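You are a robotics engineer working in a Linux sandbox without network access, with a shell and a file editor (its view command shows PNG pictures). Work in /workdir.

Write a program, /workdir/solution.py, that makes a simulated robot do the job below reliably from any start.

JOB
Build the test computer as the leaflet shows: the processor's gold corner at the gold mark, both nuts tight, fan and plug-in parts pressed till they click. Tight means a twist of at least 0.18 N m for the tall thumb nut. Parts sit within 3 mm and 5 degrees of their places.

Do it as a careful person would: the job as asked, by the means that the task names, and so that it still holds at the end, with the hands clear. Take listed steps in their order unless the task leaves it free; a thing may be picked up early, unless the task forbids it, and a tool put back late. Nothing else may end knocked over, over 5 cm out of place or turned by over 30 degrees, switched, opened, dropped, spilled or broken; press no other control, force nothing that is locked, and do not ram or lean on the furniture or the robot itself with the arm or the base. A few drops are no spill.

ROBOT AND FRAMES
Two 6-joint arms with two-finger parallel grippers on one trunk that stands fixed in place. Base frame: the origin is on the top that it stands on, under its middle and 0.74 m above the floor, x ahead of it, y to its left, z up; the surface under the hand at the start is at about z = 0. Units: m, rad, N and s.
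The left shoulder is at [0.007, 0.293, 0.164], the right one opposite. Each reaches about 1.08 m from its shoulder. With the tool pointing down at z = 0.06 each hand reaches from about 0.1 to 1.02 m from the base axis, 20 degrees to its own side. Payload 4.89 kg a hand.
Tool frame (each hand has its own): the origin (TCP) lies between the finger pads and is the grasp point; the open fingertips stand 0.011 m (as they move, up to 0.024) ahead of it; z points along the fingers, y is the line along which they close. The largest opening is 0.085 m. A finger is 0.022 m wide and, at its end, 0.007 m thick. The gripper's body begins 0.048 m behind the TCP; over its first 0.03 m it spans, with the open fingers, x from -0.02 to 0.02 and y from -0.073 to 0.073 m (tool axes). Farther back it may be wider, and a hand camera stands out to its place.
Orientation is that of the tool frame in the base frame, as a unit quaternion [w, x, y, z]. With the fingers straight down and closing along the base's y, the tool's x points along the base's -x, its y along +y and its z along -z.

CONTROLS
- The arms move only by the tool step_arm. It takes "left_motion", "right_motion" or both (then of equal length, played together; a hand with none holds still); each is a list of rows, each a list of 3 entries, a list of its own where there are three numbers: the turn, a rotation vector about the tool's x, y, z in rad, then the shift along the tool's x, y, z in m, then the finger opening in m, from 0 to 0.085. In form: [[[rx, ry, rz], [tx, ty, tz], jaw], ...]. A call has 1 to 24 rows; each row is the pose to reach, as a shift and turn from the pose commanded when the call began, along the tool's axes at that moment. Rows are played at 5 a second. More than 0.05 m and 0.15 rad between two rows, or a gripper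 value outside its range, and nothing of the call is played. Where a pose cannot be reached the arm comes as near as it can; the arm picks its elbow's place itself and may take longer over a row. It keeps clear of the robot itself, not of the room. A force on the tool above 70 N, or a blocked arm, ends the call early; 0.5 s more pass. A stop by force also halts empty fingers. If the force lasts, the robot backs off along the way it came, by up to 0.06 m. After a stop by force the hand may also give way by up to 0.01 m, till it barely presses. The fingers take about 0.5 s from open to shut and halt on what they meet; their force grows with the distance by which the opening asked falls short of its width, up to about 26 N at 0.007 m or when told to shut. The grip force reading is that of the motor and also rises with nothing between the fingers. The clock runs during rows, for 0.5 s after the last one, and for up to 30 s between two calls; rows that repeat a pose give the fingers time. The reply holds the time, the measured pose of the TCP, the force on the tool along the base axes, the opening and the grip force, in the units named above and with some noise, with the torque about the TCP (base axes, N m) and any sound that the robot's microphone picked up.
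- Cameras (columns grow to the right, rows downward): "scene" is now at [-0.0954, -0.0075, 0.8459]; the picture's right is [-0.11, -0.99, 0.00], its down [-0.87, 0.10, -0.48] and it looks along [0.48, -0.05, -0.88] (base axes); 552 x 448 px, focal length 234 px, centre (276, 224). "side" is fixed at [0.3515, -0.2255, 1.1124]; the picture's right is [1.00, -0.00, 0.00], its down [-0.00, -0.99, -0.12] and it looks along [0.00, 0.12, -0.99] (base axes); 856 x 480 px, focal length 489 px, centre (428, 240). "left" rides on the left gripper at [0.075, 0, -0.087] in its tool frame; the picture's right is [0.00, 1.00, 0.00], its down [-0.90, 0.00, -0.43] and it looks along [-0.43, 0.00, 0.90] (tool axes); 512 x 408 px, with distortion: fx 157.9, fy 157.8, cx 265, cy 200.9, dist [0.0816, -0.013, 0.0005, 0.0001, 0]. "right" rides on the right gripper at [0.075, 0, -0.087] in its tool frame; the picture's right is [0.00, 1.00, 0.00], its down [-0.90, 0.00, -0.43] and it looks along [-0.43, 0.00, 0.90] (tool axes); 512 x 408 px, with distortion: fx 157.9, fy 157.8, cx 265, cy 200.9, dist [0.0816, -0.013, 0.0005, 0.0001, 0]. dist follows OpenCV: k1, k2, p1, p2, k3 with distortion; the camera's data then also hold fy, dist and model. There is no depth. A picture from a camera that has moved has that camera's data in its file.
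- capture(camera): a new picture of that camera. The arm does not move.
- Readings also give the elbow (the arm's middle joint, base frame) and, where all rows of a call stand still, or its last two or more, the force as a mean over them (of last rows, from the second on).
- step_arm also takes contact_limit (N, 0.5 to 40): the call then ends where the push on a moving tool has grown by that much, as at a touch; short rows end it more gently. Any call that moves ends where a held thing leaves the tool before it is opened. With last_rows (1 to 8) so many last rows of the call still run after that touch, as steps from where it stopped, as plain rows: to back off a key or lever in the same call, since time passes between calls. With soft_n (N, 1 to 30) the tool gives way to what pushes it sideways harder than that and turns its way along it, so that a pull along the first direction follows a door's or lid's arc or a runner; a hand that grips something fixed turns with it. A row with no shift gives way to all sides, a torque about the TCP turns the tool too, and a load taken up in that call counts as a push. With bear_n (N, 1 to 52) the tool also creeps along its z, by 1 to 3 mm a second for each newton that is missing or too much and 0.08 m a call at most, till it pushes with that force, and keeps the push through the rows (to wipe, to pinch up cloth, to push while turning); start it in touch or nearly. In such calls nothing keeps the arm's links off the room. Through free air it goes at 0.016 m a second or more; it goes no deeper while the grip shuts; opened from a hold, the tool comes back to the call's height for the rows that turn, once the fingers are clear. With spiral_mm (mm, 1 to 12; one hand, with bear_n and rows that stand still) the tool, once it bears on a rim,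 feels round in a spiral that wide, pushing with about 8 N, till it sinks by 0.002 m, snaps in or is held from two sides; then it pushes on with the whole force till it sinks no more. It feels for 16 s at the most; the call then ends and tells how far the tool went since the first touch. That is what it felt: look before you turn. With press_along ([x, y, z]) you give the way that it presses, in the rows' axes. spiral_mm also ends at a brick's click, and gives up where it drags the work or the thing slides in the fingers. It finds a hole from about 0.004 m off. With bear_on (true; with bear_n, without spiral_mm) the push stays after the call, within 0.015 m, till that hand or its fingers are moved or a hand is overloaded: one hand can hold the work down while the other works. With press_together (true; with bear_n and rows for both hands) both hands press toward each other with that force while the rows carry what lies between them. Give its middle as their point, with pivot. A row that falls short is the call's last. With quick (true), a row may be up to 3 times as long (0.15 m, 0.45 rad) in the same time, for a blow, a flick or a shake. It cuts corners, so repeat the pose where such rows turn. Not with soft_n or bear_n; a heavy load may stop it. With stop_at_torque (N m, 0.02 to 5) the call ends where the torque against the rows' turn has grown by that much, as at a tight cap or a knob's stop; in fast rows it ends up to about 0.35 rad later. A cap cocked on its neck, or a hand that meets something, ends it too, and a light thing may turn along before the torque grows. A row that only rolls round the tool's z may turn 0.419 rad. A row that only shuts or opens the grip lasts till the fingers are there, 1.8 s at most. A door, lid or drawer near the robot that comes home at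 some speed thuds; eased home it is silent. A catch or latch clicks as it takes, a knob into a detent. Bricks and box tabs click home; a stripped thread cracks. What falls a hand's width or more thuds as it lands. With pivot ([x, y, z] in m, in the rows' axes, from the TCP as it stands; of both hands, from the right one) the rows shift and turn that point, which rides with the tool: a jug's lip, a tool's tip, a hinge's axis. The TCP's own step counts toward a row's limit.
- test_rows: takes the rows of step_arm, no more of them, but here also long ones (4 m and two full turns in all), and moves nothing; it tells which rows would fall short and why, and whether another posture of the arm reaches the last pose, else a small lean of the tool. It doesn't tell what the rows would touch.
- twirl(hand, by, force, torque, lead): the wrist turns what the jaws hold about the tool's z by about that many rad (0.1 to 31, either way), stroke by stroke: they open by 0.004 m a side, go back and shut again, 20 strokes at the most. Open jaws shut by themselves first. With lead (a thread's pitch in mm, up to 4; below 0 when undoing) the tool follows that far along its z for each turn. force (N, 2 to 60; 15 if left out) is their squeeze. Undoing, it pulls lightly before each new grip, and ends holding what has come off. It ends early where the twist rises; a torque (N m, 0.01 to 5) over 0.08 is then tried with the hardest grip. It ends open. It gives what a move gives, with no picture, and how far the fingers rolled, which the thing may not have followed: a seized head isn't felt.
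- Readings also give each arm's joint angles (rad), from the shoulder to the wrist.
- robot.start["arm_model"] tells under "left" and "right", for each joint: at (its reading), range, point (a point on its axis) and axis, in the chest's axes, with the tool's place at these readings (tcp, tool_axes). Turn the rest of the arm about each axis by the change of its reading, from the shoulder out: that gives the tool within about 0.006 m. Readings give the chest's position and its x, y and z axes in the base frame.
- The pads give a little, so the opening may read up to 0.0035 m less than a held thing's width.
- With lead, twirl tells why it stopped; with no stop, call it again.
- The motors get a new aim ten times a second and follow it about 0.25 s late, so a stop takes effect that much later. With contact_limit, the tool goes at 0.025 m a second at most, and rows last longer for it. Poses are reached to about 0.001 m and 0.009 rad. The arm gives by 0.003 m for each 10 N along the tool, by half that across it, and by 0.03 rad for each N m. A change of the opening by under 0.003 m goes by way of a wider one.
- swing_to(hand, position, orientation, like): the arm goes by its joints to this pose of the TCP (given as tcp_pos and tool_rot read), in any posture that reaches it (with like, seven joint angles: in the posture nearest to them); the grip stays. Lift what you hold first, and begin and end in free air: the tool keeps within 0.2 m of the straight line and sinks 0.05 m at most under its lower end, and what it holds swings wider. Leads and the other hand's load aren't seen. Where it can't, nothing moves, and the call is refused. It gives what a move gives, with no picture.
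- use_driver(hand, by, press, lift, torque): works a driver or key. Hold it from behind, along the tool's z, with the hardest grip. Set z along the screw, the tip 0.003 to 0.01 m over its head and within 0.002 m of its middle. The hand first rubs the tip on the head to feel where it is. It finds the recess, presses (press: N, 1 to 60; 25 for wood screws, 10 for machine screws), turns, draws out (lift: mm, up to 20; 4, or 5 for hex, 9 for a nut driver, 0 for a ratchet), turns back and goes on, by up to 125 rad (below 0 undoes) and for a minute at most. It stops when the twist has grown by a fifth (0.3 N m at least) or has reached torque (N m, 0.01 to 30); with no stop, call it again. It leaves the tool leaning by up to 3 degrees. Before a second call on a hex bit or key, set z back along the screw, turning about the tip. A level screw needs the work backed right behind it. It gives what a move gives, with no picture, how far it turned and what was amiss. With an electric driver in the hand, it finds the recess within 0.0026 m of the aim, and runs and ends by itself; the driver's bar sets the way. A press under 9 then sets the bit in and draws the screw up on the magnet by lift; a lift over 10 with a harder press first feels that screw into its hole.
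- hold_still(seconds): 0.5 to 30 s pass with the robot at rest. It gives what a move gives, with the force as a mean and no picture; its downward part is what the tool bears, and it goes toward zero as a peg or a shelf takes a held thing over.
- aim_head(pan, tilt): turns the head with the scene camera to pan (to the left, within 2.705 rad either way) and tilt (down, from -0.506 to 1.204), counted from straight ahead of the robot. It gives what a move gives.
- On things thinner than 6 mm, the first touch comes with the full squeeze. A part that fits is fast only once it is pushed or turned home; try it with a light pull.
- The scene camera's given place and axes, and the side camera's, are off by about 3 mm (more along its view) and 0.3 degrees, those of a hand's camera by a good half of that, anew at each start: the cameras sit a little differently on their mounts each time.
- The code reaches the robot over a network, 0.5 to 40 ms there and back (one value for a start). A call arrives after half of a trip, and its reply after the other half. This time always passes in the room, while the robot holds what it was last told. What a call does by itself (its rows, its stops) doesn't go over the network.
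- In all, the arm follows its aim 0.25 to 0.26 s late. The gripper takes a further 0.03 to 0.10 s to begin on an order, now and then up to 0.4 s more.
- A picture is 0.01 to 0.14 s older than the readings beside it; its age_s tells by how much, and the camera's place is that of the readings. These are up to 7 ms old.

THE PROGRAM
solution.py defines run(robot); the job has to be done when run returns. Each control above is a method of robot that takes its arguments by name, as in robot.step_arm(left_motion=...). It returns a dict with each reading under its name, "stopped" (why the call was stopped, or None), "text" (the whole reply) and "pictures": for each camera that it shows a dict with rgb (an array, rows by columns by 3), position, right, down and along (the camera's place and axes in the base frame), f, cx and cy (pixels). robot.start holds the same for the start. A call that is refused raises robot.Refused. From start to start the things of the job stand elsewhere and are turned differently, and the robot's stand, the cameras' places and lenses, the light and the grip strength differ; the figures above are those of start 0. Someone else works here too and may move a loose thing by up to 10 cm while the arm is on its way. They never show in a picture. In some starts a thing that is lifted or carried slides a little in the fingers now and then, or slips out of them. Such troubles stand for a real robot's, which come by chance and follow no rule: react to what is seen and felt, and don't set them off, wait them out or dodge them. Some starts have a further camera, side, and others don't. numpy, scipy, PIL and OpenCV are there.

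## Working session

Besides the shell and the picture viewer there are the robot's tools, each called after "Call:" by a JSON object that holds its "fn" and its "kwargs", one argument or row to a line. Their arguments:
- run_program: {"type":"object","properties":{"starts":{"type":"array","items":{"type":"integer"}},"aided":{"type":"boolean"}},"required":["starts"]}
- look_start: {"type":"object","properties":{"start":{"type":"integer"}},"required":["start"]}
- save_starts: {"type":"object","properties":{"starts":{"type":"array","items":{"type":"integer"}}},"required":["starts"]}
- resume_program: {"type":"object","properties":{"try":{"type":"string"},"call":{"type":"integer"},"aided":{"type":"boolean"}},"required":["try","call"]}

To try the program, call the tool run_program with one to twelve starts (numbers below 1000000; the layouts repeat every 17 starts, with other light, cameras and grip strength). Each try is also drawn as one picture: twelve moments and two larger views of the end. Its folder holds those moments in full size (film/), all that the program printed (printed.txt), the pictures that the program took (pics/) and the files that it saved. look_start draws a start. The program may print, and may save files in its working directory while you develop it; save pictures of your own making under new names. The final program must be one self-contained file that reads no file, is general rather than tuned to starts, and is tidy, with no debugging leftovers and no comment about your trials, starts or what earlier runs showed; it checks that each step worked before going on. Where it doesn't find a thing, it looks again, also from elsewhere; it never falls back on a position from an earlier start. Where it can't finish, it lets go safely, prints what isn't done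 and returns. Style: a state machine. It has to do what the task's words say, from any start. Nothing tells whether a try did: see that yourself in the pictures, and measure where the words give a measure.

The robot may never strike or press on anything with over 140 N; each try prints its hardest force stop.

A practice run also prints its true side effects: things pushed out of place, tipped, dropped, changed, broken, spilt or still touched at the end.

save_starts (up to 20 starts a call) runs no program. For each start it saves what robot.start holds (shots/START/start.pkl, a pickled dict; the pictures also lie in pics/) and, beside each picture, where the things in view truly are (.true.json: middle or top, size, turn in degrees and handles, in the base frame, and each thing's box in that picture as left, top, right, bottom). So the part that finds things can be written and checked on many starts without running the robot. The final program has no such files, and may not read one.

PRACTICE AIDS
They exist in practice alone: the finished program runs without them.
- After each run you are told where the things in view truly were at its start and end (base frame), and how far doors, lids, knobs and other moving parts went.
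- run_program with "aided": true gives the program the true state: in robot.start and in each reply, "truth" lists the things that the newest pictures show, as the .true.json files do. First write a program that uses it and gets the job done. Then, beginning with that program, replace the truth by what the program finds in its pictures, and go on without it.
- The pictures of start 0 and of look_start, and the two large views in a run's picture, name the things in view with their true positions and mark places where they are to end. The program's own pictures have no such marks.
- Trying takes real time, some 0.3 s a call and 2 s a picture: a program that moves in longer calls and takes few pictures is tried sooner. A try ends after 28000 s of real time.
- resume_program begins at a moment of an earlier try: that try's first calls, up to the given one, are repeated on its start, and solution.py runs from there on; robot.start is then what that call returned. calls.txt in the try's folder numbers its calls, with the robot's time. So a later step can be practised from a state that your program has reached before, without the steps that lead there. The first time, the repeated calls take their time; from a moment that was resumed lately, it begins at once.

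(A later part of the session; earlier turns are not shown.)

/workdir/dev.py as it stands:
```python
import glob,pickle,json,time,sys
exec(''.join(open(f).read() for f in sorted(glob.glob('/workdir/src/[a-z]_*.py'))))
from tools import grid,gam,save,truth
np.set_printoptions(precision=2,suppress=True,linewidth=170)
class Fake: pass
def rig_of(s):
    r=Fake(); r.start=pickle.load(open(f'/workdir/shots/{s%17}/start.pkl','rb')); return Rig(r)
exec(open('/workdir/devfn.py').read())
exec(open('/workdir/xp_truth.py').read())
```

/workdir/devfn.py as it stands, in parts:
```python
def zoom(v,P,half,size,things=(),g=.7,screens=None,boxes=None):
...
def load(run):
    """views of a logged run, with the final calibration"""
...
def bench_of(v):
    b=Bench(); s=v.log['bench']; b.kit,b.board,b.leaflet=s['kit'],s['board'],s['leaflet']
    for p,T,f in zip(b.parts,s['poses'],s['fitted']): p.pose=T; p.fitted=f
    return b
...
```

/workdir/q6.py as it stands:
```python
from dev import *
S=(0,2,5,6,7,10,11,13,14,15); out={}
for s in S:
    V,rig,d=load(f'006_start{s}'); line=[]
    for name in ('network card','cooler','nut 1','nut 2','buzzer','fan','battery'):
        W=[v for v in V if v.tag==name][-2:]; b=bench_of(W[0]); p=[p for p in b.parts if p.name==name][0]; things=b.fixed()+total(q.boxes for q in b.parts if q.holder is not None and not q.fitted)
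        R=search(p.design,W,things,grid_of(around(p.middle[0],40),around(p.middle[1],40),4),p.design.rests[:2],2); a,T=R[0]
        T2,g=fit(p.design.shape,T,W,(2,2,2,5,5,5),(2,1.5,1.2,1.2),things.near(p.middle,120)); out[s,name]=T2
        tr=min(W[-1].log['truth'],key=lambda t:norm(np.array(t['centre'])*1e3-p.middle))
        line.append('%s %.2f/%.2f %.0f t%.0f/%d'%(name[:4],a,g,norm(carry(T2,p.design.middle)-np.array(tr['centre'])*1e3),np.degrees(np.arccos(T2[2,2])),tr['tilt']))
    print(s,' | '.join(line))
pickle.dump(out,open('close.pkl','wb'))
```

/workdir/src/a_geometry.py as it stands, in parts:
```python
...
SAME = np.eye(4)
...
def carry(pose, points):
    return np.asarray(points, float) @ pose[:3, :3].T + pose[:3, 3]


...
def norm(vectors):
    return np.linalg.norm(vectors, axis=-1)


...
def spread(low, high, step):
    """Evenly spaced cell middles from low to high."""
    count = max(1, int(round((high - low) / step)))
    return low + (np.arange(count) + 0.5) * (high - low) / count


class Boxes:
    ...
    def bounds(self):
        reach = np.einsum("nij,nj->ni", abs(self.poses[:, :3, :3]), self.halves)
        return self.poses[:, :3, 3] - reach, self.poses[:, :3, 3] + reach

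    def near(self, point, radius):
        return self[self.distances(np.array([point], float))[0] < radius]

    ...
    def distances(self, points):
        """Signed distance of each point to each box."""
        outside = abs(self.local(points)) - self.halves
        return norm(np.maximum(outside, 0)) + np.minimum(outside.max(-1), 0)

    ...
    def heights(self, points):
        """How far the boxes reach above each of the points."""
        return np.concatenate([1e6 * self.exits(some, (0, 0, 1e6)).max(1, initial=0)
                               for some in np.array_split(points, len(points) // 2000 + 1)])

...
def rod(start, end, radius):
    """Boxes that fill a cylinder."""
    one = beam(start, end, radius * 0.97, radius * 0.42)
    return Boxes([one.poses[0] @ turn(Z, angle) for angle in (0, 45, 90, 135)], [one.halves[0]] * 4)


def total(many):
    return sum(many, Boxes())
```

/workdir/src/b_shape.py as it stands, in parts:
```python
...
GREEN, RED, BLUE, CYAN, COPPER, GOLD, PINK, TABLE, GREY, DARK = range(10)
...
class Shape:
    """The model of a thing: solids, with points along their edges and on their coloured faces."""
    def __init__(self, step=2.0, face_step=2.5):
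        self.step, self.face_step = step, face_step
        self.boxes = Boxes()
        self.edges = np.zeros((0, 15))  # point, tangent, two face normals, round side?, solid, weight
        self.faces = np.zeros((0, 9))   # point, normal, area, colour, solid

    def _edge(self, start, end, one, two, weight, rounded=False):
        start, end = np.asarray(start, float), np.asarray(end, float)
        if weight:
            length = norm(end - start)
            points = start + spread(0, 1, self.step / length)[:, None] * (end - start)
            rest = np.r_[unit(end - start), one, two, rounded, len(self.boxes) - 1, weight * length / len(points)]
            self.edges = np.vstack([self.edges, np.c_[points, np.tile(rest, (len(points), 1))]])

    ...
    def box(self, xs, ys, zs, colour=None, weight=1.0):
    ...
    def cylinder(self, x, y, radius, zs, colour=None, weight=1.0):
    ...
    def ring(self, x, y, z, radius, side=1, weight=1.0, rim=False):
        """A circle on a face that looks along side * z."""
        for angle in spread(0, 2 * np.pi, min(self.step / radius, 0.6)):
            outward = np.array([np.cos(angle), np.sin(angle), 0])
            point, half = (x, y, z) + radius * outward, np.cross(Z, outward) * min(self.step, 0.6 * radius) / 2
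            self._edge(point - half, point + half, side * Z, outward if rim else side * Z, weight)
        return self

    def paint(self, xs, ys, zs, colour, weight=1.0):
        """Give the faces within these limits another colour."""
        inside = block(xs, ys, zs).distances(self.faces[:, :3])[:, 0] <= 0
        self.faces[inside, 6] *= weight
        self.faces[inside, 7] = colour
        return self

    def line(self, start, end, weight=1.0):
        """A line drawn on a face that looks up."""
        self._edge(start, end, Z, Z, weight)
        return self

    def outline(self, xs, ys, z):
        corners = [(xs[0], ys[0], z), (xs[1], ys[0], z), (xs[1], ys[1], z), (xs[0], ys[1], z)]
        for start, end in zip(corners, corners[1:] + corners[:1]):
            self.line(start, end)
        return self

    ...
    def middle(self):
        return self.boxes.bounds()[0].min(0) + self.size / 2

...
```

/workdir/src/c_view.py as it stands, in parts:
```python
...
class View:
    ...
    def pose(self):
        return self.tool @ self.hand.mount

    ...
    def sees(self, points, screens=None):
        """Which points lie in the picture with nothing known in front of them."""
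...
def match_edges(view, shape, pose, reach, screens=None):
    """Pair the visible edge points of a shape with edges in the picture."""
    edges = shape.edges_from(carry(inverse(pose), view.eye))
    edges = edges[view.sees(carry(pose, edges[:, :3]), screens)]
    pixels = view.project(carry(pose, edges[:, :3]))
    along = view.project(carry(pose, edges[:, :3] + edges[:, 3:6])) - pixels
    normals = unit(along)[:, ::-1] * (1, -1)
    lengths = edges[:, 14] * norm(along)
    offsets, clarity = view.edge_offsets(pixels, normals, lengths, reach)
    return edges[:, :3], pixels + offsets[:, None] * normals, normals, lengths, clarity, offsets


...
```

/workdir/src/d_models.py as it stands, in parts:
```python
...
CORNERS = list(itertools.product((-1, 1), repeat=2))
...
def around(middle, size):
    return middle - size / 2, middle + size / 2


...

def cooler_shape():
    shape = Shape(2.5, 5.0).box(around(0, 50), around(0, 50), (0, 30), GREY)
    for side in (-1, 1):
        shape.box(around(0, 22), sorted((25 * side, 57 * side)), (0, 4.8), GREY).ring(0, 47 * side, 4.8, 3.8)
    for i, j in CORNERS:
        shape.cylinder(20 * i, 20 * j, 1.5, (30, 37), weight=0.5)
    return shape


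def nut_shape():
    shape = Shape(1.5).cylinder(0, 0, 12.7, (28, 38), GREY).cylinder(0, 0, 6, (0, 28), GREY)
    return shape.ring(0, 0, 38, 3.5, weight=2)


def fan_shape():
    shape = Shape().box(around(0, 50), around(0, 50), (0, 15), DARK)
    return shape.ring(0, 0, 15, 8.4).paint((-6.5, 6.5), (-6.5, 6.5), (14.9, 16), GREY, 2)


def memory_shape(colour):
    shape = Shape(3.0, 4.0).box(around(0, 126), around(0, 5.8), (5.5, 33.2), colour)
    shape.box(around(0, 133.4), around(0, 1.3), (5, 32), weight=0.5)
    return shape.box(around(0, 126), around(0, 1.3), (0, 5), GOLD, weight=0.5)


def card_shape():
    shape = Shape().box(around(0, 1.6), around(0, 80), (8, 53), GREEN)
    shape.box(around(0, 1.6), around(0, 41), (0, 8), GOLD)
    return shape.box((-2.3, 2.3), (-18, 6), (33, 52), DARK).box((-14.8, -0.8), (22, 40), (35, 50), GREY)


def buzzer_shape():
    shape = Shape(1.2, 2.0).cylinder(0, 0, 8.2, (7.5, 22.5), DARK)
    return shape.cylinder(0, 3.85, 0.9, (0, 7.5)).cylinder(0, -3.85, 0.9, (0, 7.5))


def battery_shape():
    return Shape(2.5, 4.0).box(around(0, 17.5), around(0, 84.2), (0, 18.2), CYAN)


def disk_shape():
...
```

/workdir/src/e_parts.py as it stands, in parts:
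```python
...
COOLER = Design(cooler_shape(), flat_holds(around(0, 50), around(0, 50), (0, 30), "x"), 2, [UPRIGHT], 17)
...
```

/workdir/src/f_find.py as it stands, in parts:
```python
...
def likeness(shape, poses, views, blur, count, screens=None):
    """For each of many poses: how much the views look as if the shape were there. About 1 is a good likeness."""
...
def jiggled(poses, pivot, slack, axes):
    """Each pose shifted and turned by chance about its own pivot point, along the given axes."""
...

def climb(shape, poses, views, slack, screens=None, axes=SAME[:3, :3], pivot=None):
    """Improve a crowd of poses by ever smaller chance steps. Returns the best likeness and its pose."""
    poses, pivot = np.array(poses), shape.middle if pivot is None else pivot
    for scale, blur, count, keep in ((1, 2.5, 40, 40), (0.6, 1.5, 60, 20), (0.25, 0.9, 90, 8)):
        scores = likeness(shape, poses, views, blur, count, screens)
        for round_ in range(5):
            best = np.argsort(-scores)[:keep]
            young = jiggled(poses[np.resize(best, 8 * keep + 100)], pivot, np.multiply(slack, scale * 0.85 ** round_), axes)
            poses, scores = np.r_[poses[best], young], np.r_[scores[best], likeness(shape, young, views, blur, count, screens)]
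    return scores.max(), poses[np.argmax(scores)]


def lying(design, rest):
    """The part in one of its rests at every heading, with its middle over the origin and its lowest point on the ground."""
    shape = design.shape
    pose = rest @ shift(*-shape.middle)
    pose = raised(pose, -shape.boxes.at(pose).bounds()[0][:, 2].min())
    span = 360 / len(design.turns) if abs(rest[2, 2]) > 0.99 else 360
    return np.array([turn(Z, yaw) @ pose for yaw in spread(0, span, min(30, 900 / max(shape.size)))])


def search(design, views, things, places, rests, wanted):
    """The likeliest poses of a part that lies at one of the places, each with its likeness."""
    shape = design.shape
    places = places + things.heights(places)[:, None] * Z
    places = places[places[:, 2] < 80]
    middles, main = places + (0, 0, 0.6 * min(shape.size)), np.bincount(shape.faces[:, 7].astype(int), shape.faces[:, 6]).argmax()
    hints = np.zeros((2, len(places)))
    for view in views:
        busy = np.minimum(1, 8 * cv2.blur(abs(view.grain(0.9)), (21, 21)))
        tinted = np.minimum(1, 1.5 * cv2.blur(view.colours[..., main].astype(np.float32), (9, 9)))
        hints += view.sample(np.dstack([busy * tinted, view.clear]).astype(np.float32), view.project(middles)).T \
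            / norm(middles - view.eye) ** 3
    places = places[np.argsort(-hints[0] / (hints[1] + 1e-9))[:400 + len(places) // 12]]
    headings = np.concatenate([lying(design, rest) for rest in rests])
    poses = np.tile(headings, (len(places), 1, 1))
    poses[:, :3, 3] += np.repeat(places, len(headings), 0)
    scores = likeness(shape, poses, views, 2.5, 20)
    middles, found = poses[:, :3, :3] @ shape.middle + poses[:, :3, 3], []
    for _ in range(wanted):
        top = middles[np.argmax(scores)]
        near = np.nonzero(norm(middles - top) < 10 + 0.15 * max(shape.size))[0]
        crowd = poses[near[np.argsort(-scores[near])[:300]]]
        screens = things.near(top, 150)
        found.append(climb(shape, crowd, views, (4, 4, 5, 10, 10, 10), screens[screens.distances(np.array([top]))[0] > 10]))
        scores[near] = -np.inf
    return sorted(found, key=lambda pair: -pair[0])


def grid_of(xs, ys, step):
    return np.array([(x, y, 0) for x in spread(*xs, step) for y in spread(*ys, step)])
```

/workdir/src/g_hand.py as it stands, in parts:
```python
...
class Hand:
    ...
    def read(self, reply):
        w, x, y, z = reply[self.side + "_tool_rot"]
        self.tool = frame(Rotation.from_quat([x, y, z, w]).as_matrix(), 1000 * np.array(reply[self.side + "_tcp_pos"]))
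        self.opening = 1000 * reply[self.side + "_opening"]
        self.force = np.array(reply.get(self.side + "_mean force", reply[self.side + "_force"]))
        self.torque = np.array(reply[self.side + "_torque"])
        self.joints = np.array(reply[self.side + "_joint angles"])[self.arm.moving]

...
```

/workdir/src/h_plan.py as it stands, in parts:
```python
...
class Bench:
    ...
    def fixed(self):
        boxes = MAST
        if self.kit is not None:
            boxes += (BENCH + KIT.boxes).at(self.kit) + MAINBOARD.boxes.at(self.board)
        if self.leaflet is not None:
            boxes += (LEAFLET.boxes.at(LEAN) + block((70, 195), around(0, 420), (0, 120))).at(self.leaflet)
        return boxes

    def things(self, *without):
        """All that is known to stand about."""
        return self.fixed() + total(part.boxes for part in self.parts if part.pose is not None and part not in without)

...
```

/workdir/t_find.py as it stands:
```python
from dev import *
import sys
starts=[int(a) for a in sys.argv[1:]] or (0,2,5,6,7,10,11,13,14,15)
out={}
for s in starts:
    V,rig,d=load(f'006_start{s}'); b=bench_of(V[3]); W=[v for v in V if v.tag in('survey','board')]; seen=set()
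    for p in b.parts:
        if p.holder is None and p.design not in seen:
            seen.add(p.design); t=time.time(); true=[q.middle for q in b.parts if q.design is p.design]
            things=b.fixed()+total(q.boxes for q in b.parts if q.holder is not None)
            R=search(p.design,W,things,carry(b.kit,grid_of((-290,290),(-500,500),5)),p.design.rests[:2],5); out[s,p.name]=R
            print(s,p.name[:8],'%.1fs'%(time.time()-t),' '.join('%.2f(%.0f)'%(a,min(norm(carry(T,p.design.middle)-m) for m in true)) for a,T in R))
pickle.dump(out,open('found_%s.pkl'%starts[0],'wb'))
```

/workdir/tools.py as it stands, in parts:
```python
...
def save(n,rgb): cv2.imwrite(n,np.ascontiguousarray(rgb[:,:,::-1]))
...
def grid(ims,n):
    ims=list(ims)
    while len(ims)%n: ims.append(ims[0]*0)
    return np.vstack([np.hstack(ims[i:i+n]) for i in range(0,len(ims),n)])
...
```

View /workdir/v/a.png

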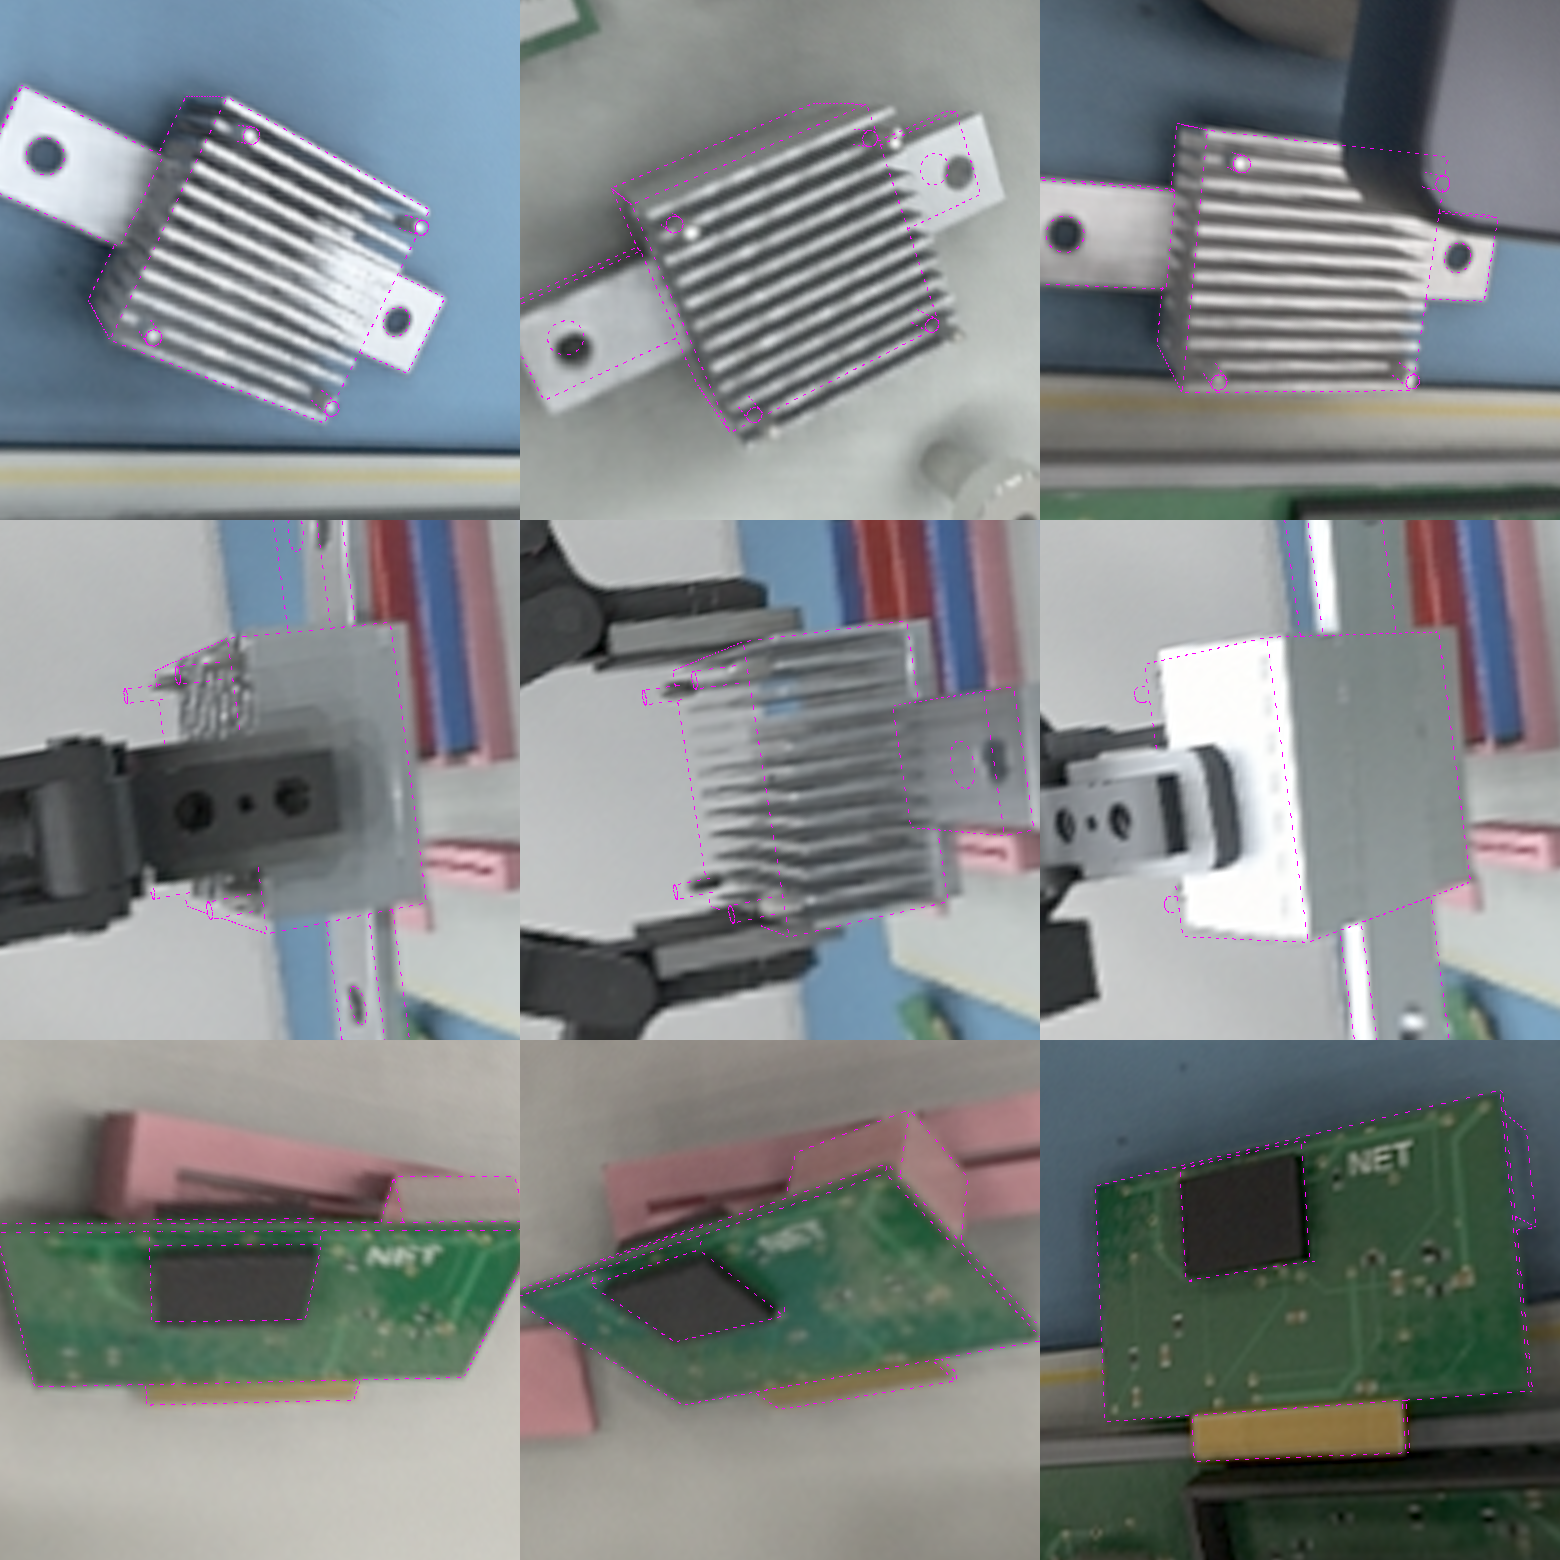

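```bash
cd /workdir && python3 - <<'E'
s=open('src/b_shape.py').read()
s=s.replace("np.zeros((0, 15))  # point, tangent, two face normals, round side?, solid, weight","np.zeros((0, 16))  # point, tangent, two face normals, round side?, solid, weight, exact?")
s=s.replace("def _edge(self, start, end, one, two, weight, rounded=False):","def _edge(self, start, end, one, two, weight, rounded=False, exact=True):").replace("weight * length / len(points)]","weight * length / len(points), exact]")
s=s.replace('''    def line(self, start, end, weight=1.0):
        """A line drawn on a face that looks up."""
        self._edge(start, end, Z, Z, weight)
        return self
''','''    def hatch(self, xs, ys, z):
        """Close lines along y on a face that looks up: they tell what the thing is, but not exactly where."""
        for x in spread(*xs, 7):
            self._edge((x, ys[0], z), (x, ys[1], z), Z, Z, 1.0, exact=False)
        return self
''').replace('''    def outline(self, xs, ys, z):
''','''    def outline(self, xs, ys, z):
        """A rectangle drawn on a face that looks up."""
''').replace("self.line(start, end)","self._edge(start, end, Z, Z, 1.0)")
open('src/b_shape.py','w').write(s)
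s=open('src/c_view.py').read()
s=s.replace("edges = edges[view.sees(carry(pose, edges[:, :3]), screens)]","edges = edges[view.sees(carry(pose, edges[:, :3]), screens) & (edges[:, 15] > 0)]")
open('src/c_view.py','w').write(s)
s=open('src/d_models.py').read()
a=s.index("def cooler_shape")
s=s[:a]+'''def cooler_shape():
    shape = Shape(2.0, 5.0).box(around(0, 50), around(0, 50), (0, 30.2), GREY, weight=0.4).hatch((-22, 22), (-23, 23), 30.2)
    for side in (-1, 1):
        shape.box(around(0, 21.7), sorted((25 * side, 56.8 * side)), (0, 5), GREY)
        shape.ring(0, 47 * side, 5, 3.8, weight=3).ring(0, 47 * side, 0, 3.8, -1, weight=3)
    for i, j in CORNERS:
        shape.cylinder(20 * i, 20 * j, 1.5, (30, 37.3), weight=0.5)
    return shape


def nut_shape():
    shape = Shape(1.5, 1.5).cylinder(0, 0, 12.4, (27.6, 38), GREY).cylinder(0, 0, 5.8, (0, 27.6), GREY)
    return shape.ring(0, 0, 38, 3.5, weight=2).paint((-2, 2), (-2, 2), (37, 39), DARK, 8)


def fan_shape():
    shape = Shape().box(around(0, 49.8), around(0, 49.8), (0, 15), DARK).ring(0, 0, 15, 23, weight=0.3)
    return shape.ring(0, 0, 15, 8.05).paint((-6, 6), (-6, 6), (14.9, 16), GREY, 3)


def memory_shape(colour):
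    shape = Shape(3.0, 4.0).box(around(0, 126), around(0, 5.8), (5.5, 33.2), colour)
    shape.box(around(0, 133.4), around(0, 1.3), (5, 32), weight=0.5)
    return shape.box(around(0, 126), around(0, 1.3), (0, 5), GOLD, weight=0.5)


def card_shape():
    shape = Shape().box(around(0, 1.6), around(0, 80), (8, 53), GREEN).box(around(0, 1.6), around(0, 40), (0, 8), GOLD)
    return shape.box((-2.4, 2.4), (-18.5, 6.5), (31.8, 51.9), DARK).box((-13, -0.8), (20, 40), (34, 50), GREY)


def buzzer_shape():
    shape = Shape(1.2, 2.0).cylinder(0, 0, 8.2, (7.6, 22.4), DARK)
    return shape.cylinder(0, 3.9, 0.9, (0, 7.6)).cylinder(0, -3.9, 0.9, (0, 7.6))


def battery_shape():
    return Shape(2.5, 4.0).box(around(0, 17.2), around(0, 83.7), (0.8, 20), CYAN)


def disk_shape():
    return Shape(3.0, 6.0).box(around(0, 69), around(0, 11.8), (0.5, 99.3), GREY)
'''
open('src/d_models.py','w').write(s)
s=open('src/f_find.py').read()
a=s.index("def climb("); b=s.index("def lying(")
s=s[:a]+'''def climb(shape, poses, views, slack, screens=None, cost=None, pivot=None, axes=SAME[:3, :3]):
    """Improve a crowd of poses by ever smaller chance steps. Returns the best likeness and its pose."""
    poses, pivot = np.array(poses), shape.middle if pivot is None else pivot
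    for scale, blur, count, keep in ((1, 2.2, 40, 40), (0.6, 1.2, 60, 20), (0.25, 0.7, 90, 8)):
        young, poses, scores = poses, poses[:0], []
        for generation in range(6):
            scores = np.r_[scores, likeness(shape, young, views, blur, count, screens) - (cost(young) if cost else 0)]
            best = np.argsort(-scores)[:keep]
            poses, scores = np.r_[poses, young][best], scores[best]
            young = jiggled(np.resize(poses, (8 * keep + 100, 4, 4)), pivot, np.multiply(slack, scale * 0.85 ** generation), axes)
    return likeness(shape, poses[:1], views, blur, count, screens)[0], poses[0]


def unrest(shape, things, centre):
    """A cost for poses near the centre in which the part floats, is sunk into the things or stands higher than need be."""
    low = things[things.bounds()[0][:, 2] < 50].near(centre, 110)
    floor = low.heights(grid_of(around(centre[0], 180), around(centre[1], 180), 2)).reshape(90, 90)
    hull = shape.edges[::len(shape.edges) // 150 + 1, :3].T

    def cost(poses):
        points = poses[:, :3, :3] @ hull + poses[:, :3, 3:]
        rows, columns = (np.clip((points[:, k] - centre[k] + 90) / 2, 0, 89).astype(int) for k in (0, 1))
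        sunk = (floor[rows, columns] - points[:, 2]).max(1)
        return 0.05 * np.clip(abs(sunk) - 0.7, 0, 8) + 0.012 * (poses[:, 2, :3] @ shape.middle + poses[:, 2, 3])

    return cost


'''+s[b:]
s=s.replace("screens[screens.distances(np.array([top]))[0] > 10]))","screens[screens.distances(np.array([top]))[0] > 10],\n                           unrest(shape, things, top)))")
s=s.replace("likeness(shape, poses, views, 2.5, 20)","likeness(shape, poses, views, 2.2, 20)")
open('src/f_find.py','w').write(s)
s=open('t_find.py').read()
s=s.replace("carry(b.kit,grid_of((-290,290),(-500,500),5))","carry(b.kit,G)").replace("out={}","out={}; G=grid_of((-290,290),(-500,500),5); G=G[(abs(G[:,0])>90)|(abs(G[:,1])>130)]")
s=s.replace("things=b.fixed()+","things=b.fixed()+total(rod(h.arm.points[0]*(1,1,0),h.arm.points[0],85) for h in rig.hands)+")
open('t_find.py','w').write(s)
E
export OMP_NUM_THREADS=1 OPENBLAS_NUM_THREADS=1; python3 t_find.py 0 2 5 6 7 10 11 13 14 15 > v/o1.txt 2>&1 & python3 q6.py; wait; sort -k2,2 -s v/o1.txt
```

```text
0 netw 1.08/0.74 1 t90/90 | cool 0.89/0.77 1 t3/0 | nut  1.16/0.83 0 t0/0 | nut  1.06/0.75 1 t3/0 | buzz 0.82/0.84 1 t91/91 | fan 1.27/0.91 1 t13/13 | batt 0.91/0.60 2 t3/0
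2 netw 1.11/0.82 2 t90/90 | cool 0.91/0.57 5 t10/0 | nut  1.14/0.78 0 t0/0 | nut  0.54/0.23 25 t71/0 | buzz 0.66/0.61 1 t90/91 | fan 1.24/0.81 1 t15/15 | batt 1.18/0.70 1 t1/0
5 netw 0.95/0.71 1 t88/88 | cool 0.98/0.77 1 t6/6 | nut  1.08/0.80 0 t0/0 | nut  1.20/0.87 0 t0/0 | buzz 1.23/0.86 0 t91/91 | fan 1.27/0.77 1 t23/23 | batt 1.18/0.65 0 t2/0
6 netw 0.91/0.74 1 t90/90 | cool 1.02/0.69 3 t10/11 | nut  1.13/0.70 3 t1/0 | nut  1.15/0.60 2 t1/0 | buzz 0.71/0.46 3 t178/180 | fan 1.12/0.75 3 t23/23 | batt 1.16/0.55 0 t89/90
7 netw 1.16/0.80 1 t105/105 | cool 0.83/0.80 0 t0/0 | nut  1.09/0.77 0 t0/0 | nut  1.16/0.84 0 t0/0 | buzz 0.90/0.78 2 t90/91 | fan 1.18/0.86 0 t9/9 | batt 0.92/0.68 2 t0/0
10 netw 0.84/0.66 1 t48/48 | cool 0.84/0.80 0 t0/0 | nut  1.19/0.82 0 t0/0 | nut  1.11/0.79 0 t0/0 | buzz 1.03/0.85 1 t92/91 | fan 1.29/0.89 1 t10/10 | batt 0.84/0.64 0 t1/0
11 netw 0.86/0.73 1 t90/90 | cool 0.81/0.75 1 t5/0 | nut  1.06/0.74 0 t0/0 | nut  1.13/0.83 1 t1/0 | buzz 0.89/0.76 1 t90/91 | fan 1.23/0.80 1 t21/22 | batt 1.12/0.64 1 t1/0
13 netw 0.89/0.79 1 t90/90 | cool 0.82/0.67 2 t5/10 | nut  1.10/0.85 0 t0/0 | nut  1.04/0.72 0 t0/0 | buzz 0.76/0.89 1 t91/91 | fan 1.15/0.88 0 t0/0 | batt 0.85/0.69 1 t1/0
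14 netw 1.15/0.72 1 t90/90 | cool 0.98/0.66 1 t7/10 | nut  1.15/0.71 0 t1/0 | nut  1.32/0.83 0 t0/0 | buzz 1.11/0.77 0 t92/91 | fan 1.35/0.77 1 t16/16 | batt 1.00/0.53 1 t14/14
15 netw 0.95/0.87 1 t91/92 | cool 0.82/0.68 1 t11/6 | nut  1.04/0.70 0 t1/0 | nut  1.13/0.79 0 t0/0 | buzz 0.92/0.85 1 t91/91 | fan 1.26/0.86 0 t8/9 | batt 0.97/0.74 0 t4/4
0 battery 3.2s 0.77(2) 0.61(2) 0.15(153) 0.03(150) 0.01(145)
2 battery 4.5s 0.76(1) 0.76(2) 0.46(145) 0.12(150) -0.05(190)
5 battery 2.8s 1.10(2) 1.04(2) 0.91(5) 0.06(283) 0.01(245)
6 battery 3.6s 1.13(1) 1.13(1) 1.12(1) 0.14(105) 0.04(154)
7 battery 3.5s 0.86(1) 0.86(1) 0.76(2) 0.06(216) 0.03(263)
10 battery 3.0s 0.93(1) 0.77(5) 0.68(14) 0.33(299) 0.03(210)
11 battery 2.8s 1.17(2) 0.98(2) 0.98(3) -0.01(238) -0.01(279)
13 battery 4.9s 0.92(1) 0.84(2) 0.73(2) 0.35(192) -0.03(201)
14 battery 3.2s 0.82(1) 0.77(1) 0.65(6) 0.06(192) -0.02(230)
15 battery 3.6s 0.73(1) 0.53(6) 0.36(9) -0.02(168) -0.06(204)
0 buzzer 1.9s 0.60(630) 0.49(208) 0.48(240) 0.47(241) 0.24(504)
2 buzzer 1.3s 0.63(325) 0.61(471) 0.54(334) 0.11(470) 0.00(171)
5 buzzer 1.5s 0.94(1) 0.70(781) 0.49(89) 0.49(61) 0.42(102)
6 buzzer 1.2s 0.66(3) 0.51(226) 0.44(194) 0.20(618) 0.17(618)
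7 buzzer 1.2s 0.77(1) 0.47(119) 0.46(136) 0.40(142) 0.24(730)
10 buzzer 1.5s 0.68(1) 0.43(437) 0.24(403) 0.24(404) 0.00(491)
11 buzzer 1.5s 0.56(481) 0.55(62) 0.54(482) 0.49(93) 0.46(477)
13 buzzer 1.3s 0.60(6) 0.47(268) 0.47(268) 0.46(287) 0.39(283)
14 buzzer 1.5s 0.84(1) 0.73(71) 0.66(87) 0.62(50) 0.29(600)
15 buzzer 1.3s 0.49(142) 0.47(142) 0.47(119) 0.46(113) 0.46(113)
0 cooler 6.1s 0.51(402) 0.38(422) 0.31(436) 0.30(385) 0.28(429)
2 cooler 5.5s 0.69(5) 0.66(6) 0.33(287) 0.31(578) 0.29(580)
5 cooler 5.4s 0.90(2) 0.38(765) 0.35(770) 0.34(772) 0.26(400)
6 cooler 4.5s 0.51(3) 0.43(674) 0.42(723) 0.38(712) 0.38(724)
7 cooler 5.0s 0.43(643) 0.42(659) 0.38(652) 0.36(670) 0.31(506)
10 cooler 4.8s 0.42(361) 0.40(350) 0.38(374) 0.36(467) 0.35(407)
11 cooler 4.8s 0.84(0) 0.37(787) 0.31(120) 0.30(684) 0.29(453)
13 cooler 4.8s 0.40(756) 0.40(752) 0.39(528) 0.38(757) 0.28(231)
14 cooler 4.8s 0.79(1) 0.46(293) 0.41(718) 0.37(705) 0.36(706)
15 cooler 4.7s 0.60(2) 0.43(447) 0.42(675) 0.41(683) 0.38(665)
0 fan 2.4s 0.99(1) 0.98(0) 0.97(1) 0.28(465) 0.00(443)
2 fan 1.8s 1.19(1) 1.19(1) 1.18(1) 0.41(250) 0.19(336)
5 fan 1.2s 1.04(1) 1.03(1) 0.30(583) 0.18(589) -0.12(799)
6 fan 1.5s 0.91(2) 0.91(2) 0.91(2) 0.00(266) -0.14(127)
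7 fan 1.1s 0.92(1) 0.91(1) 0.17(692) 0.14(678) 0.00(712)
10 fan 1.2s 0.96(1) 0.95(1) 0.95(1) 0.31(635) 0.00(559)
11 fan 1.9s 1.07(1) 1.05(1) 1.03(1) 0.39(477) 0.29(419)
13 fan 1.2s 1.02(1) 1.02(0) 1.01(1) 0.11(145) -0.01(149)
14 fan 1.7s 1.19(2) 1.17(1) 1.16(1) 1.05(1) 0.16(351)
15 fan 1.4s 0.99(2) 0.99(1) 0.96(1) 0.00(640) 0.00(270)
0 network  3.9s 0.86(4) 0.86(3) 0.84(3) 0.00(185) 0.00(521)
2 network  3.5s 0.93(3) 0.93(3) 0.92(4) 0.29(196) 0.00(215)
5 network  2.9s 0.96(3) 0.39(12) 0.01(25) 0.00(309) 0.00(568)
6 network  4.1s 0.71(3) 0.70(4) 0.26(192) 0.02(188) 0.00(190)
7 network  4.3s 0.86(3) 0.85(3) 0.85(3) 0.27(438) 0.11(443)
10 network  3.5s 0.41(144) 0.25(145) 0.04(163) 0.00(88) 0.00(400)
11 network  4.1s 0.93(4) 0.93(4) 0.31(11) 0.04(414) 0.00(397)
13 network  3.8s 0.78(3) 0.77(3) 0.17(185) 0.17(204) -0.03(219)
14 network  4.0s 0.86(3) 0.85(3) 0.17(15) 0.00(246) 0.00(169)
15 network  3.6s 0.62(3) 0.01(219) 0.00(202) 0.00(444) 0.00(201)
0 nut 1 2.5s 0.95(0) 0.94(0) 0.43(212) 0.40(107) 0.40(108)
2 nut 1 1.8s 0.90(137) 0.88(0) 0.53(72) 0.40(271) 0.30(146)
5 nut 1 1.9s 0.83(94) 0.64(322) 0.50(115) 0.48(124) 0.46(231)
6 nut 1 2.1s 0.78(2) 0.56(127) 0.55(82) 0.54(78) 0.42(155)
7 nut 1 1.7s 0.94(0) 0.70(133) 0.58(177) 0.57(182) 0.54(51)
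10 nut 1 1.9s 0.82(1) 0.58(212) 0.54(203) 0.53(357) 0.46(376)
11 nut 1 1.8s 0.93(1) 0.90(74) 0.87(0) 0.48(90) 0.48(81)
13 nut 1 1.8s 0.77(213) 0.53(241) 0.48(101) 0.48(97) 0.46(314)
14 nut 1 1.9s 1.00(120) 0.87(0) 0.53(41) 0.51(138) 0.45(119)
15 nut 1 1.8s 0.97(0) 0.61(65) 0.56(440) 0.51(176) 0.50(268)
```

```bash
cd /workdir && cat > q8.py <<'E'
from dev import *
C=pickle.load(open('close.pkl','rb')); ims=[]
for s,name in ((0,'cooler'),(7,'cooler'),(10,'cooler'),(13,'cooler'),(0,'buzzer'),(2,'buzzer'),(15,'buzzer'),(11,'buzzer'),(5,'nut 1'),(13,'nut 1'),(10,'network card')):
    V,rig,d=load(f'006_start{s}'); b=bench_of(V[3]); W=[v for v in V if v.tag in('survey','board')]; p=[p for p in b.parts if p.name==name][0]; T=C[s,name]; sh=p.design.shape
    print(s,name,[round(float(likeness(sh,T[None],W,bl,n)[0]),2) for bl,n in ((2.2,20),(1.2,60),(.7,90))],[(int(norm(v.eye-p.middle)),round(float(likeness(sh,T[None],[v],.7,90)[0]),2)) for v in W if norm(v.eye-p.middle)<400 and v.sees(p.middle[None])[0]])
for s in (2,11,13,15):
    V,rig,d=load(f'006_start{s}'); W=[v for v in V if v.tag=='cooler'][-2:]; T=C[s,'cooler']
    for v in W: ims.append(zoom(v,carry(T,COOLER.middle),60,390,[(COOLER.shape,T)]))
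save('v/a.png',grid(ims,4))
E
python3 q8.py
```

```text
0 cooler [0.54, 0.46, 0.4] [(240, 0.51), (237, 0.27), (360, 0.25), (293, 0.3), (236, 0.26), (242, 0.46), (268, 0.63), (390, 0.35), (367, 0.07)]
7 cooler [0.64, 0.48, 0.39] [(367, 0.39), (271, 0.6)]
10 cooler [0.74, 0.65, 0.59] [(218, 0.58), (232, 0.42), (348, 0.53), (303, 0.42), (230, 0.51), (223, 0.63), (255, 0.84), (367, 0.41)]
13 cooler [0.64, 0.51, 0.45] [(247, 0.61), (334, 0.13)]
0 buzzer [0.31, 0.47, 0.54] [(312, 0.52), (374, 0.0), (266, 0.53), (373, 0.0), (336, 0.39), (332, 0.31)]
2 buzzer [0.5, 0.57, 0.59] [(255, 0.66), (233, 0.57), (354, 0.0), (281, 0.34), (399, 0.0), (231, 0.58), (258, 0.64), (283, 0.47)]
15 buzzer [0.38, 0.53, 0.55] [(312, 0.47), (247, 0.57)]
11 buzzer [0.45, 0.48, 0.5] [(328, 0.84), (298, 0.59), (239, 0.69), (300, 0.34), (317, -0.61), (327, 0.84)]
5 nut 1 [0.73, 0.79, 0.81] [(244, 0.47), (247, 0.9), (323, 0.69), (272, 0.67), (393, 0.0), (244, 0.42), (297, 0.4), (360, 0.64), (360, 0.7)]
13 nut 1 [0.72, 0.72, 0.73] [(279, 0.53), (254, 0.83), (244, 0.71), (280, 0.63), (338, 0.6), (280, 0.73), (362, 0.6)]
10 network card [0.78, 0.63, 0.57] [(328, 0.31), (365, 0.45), (327, 0.35), (243, 0.65), (246, 0.62), (256, 0.68), (325, 0.25)]
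```

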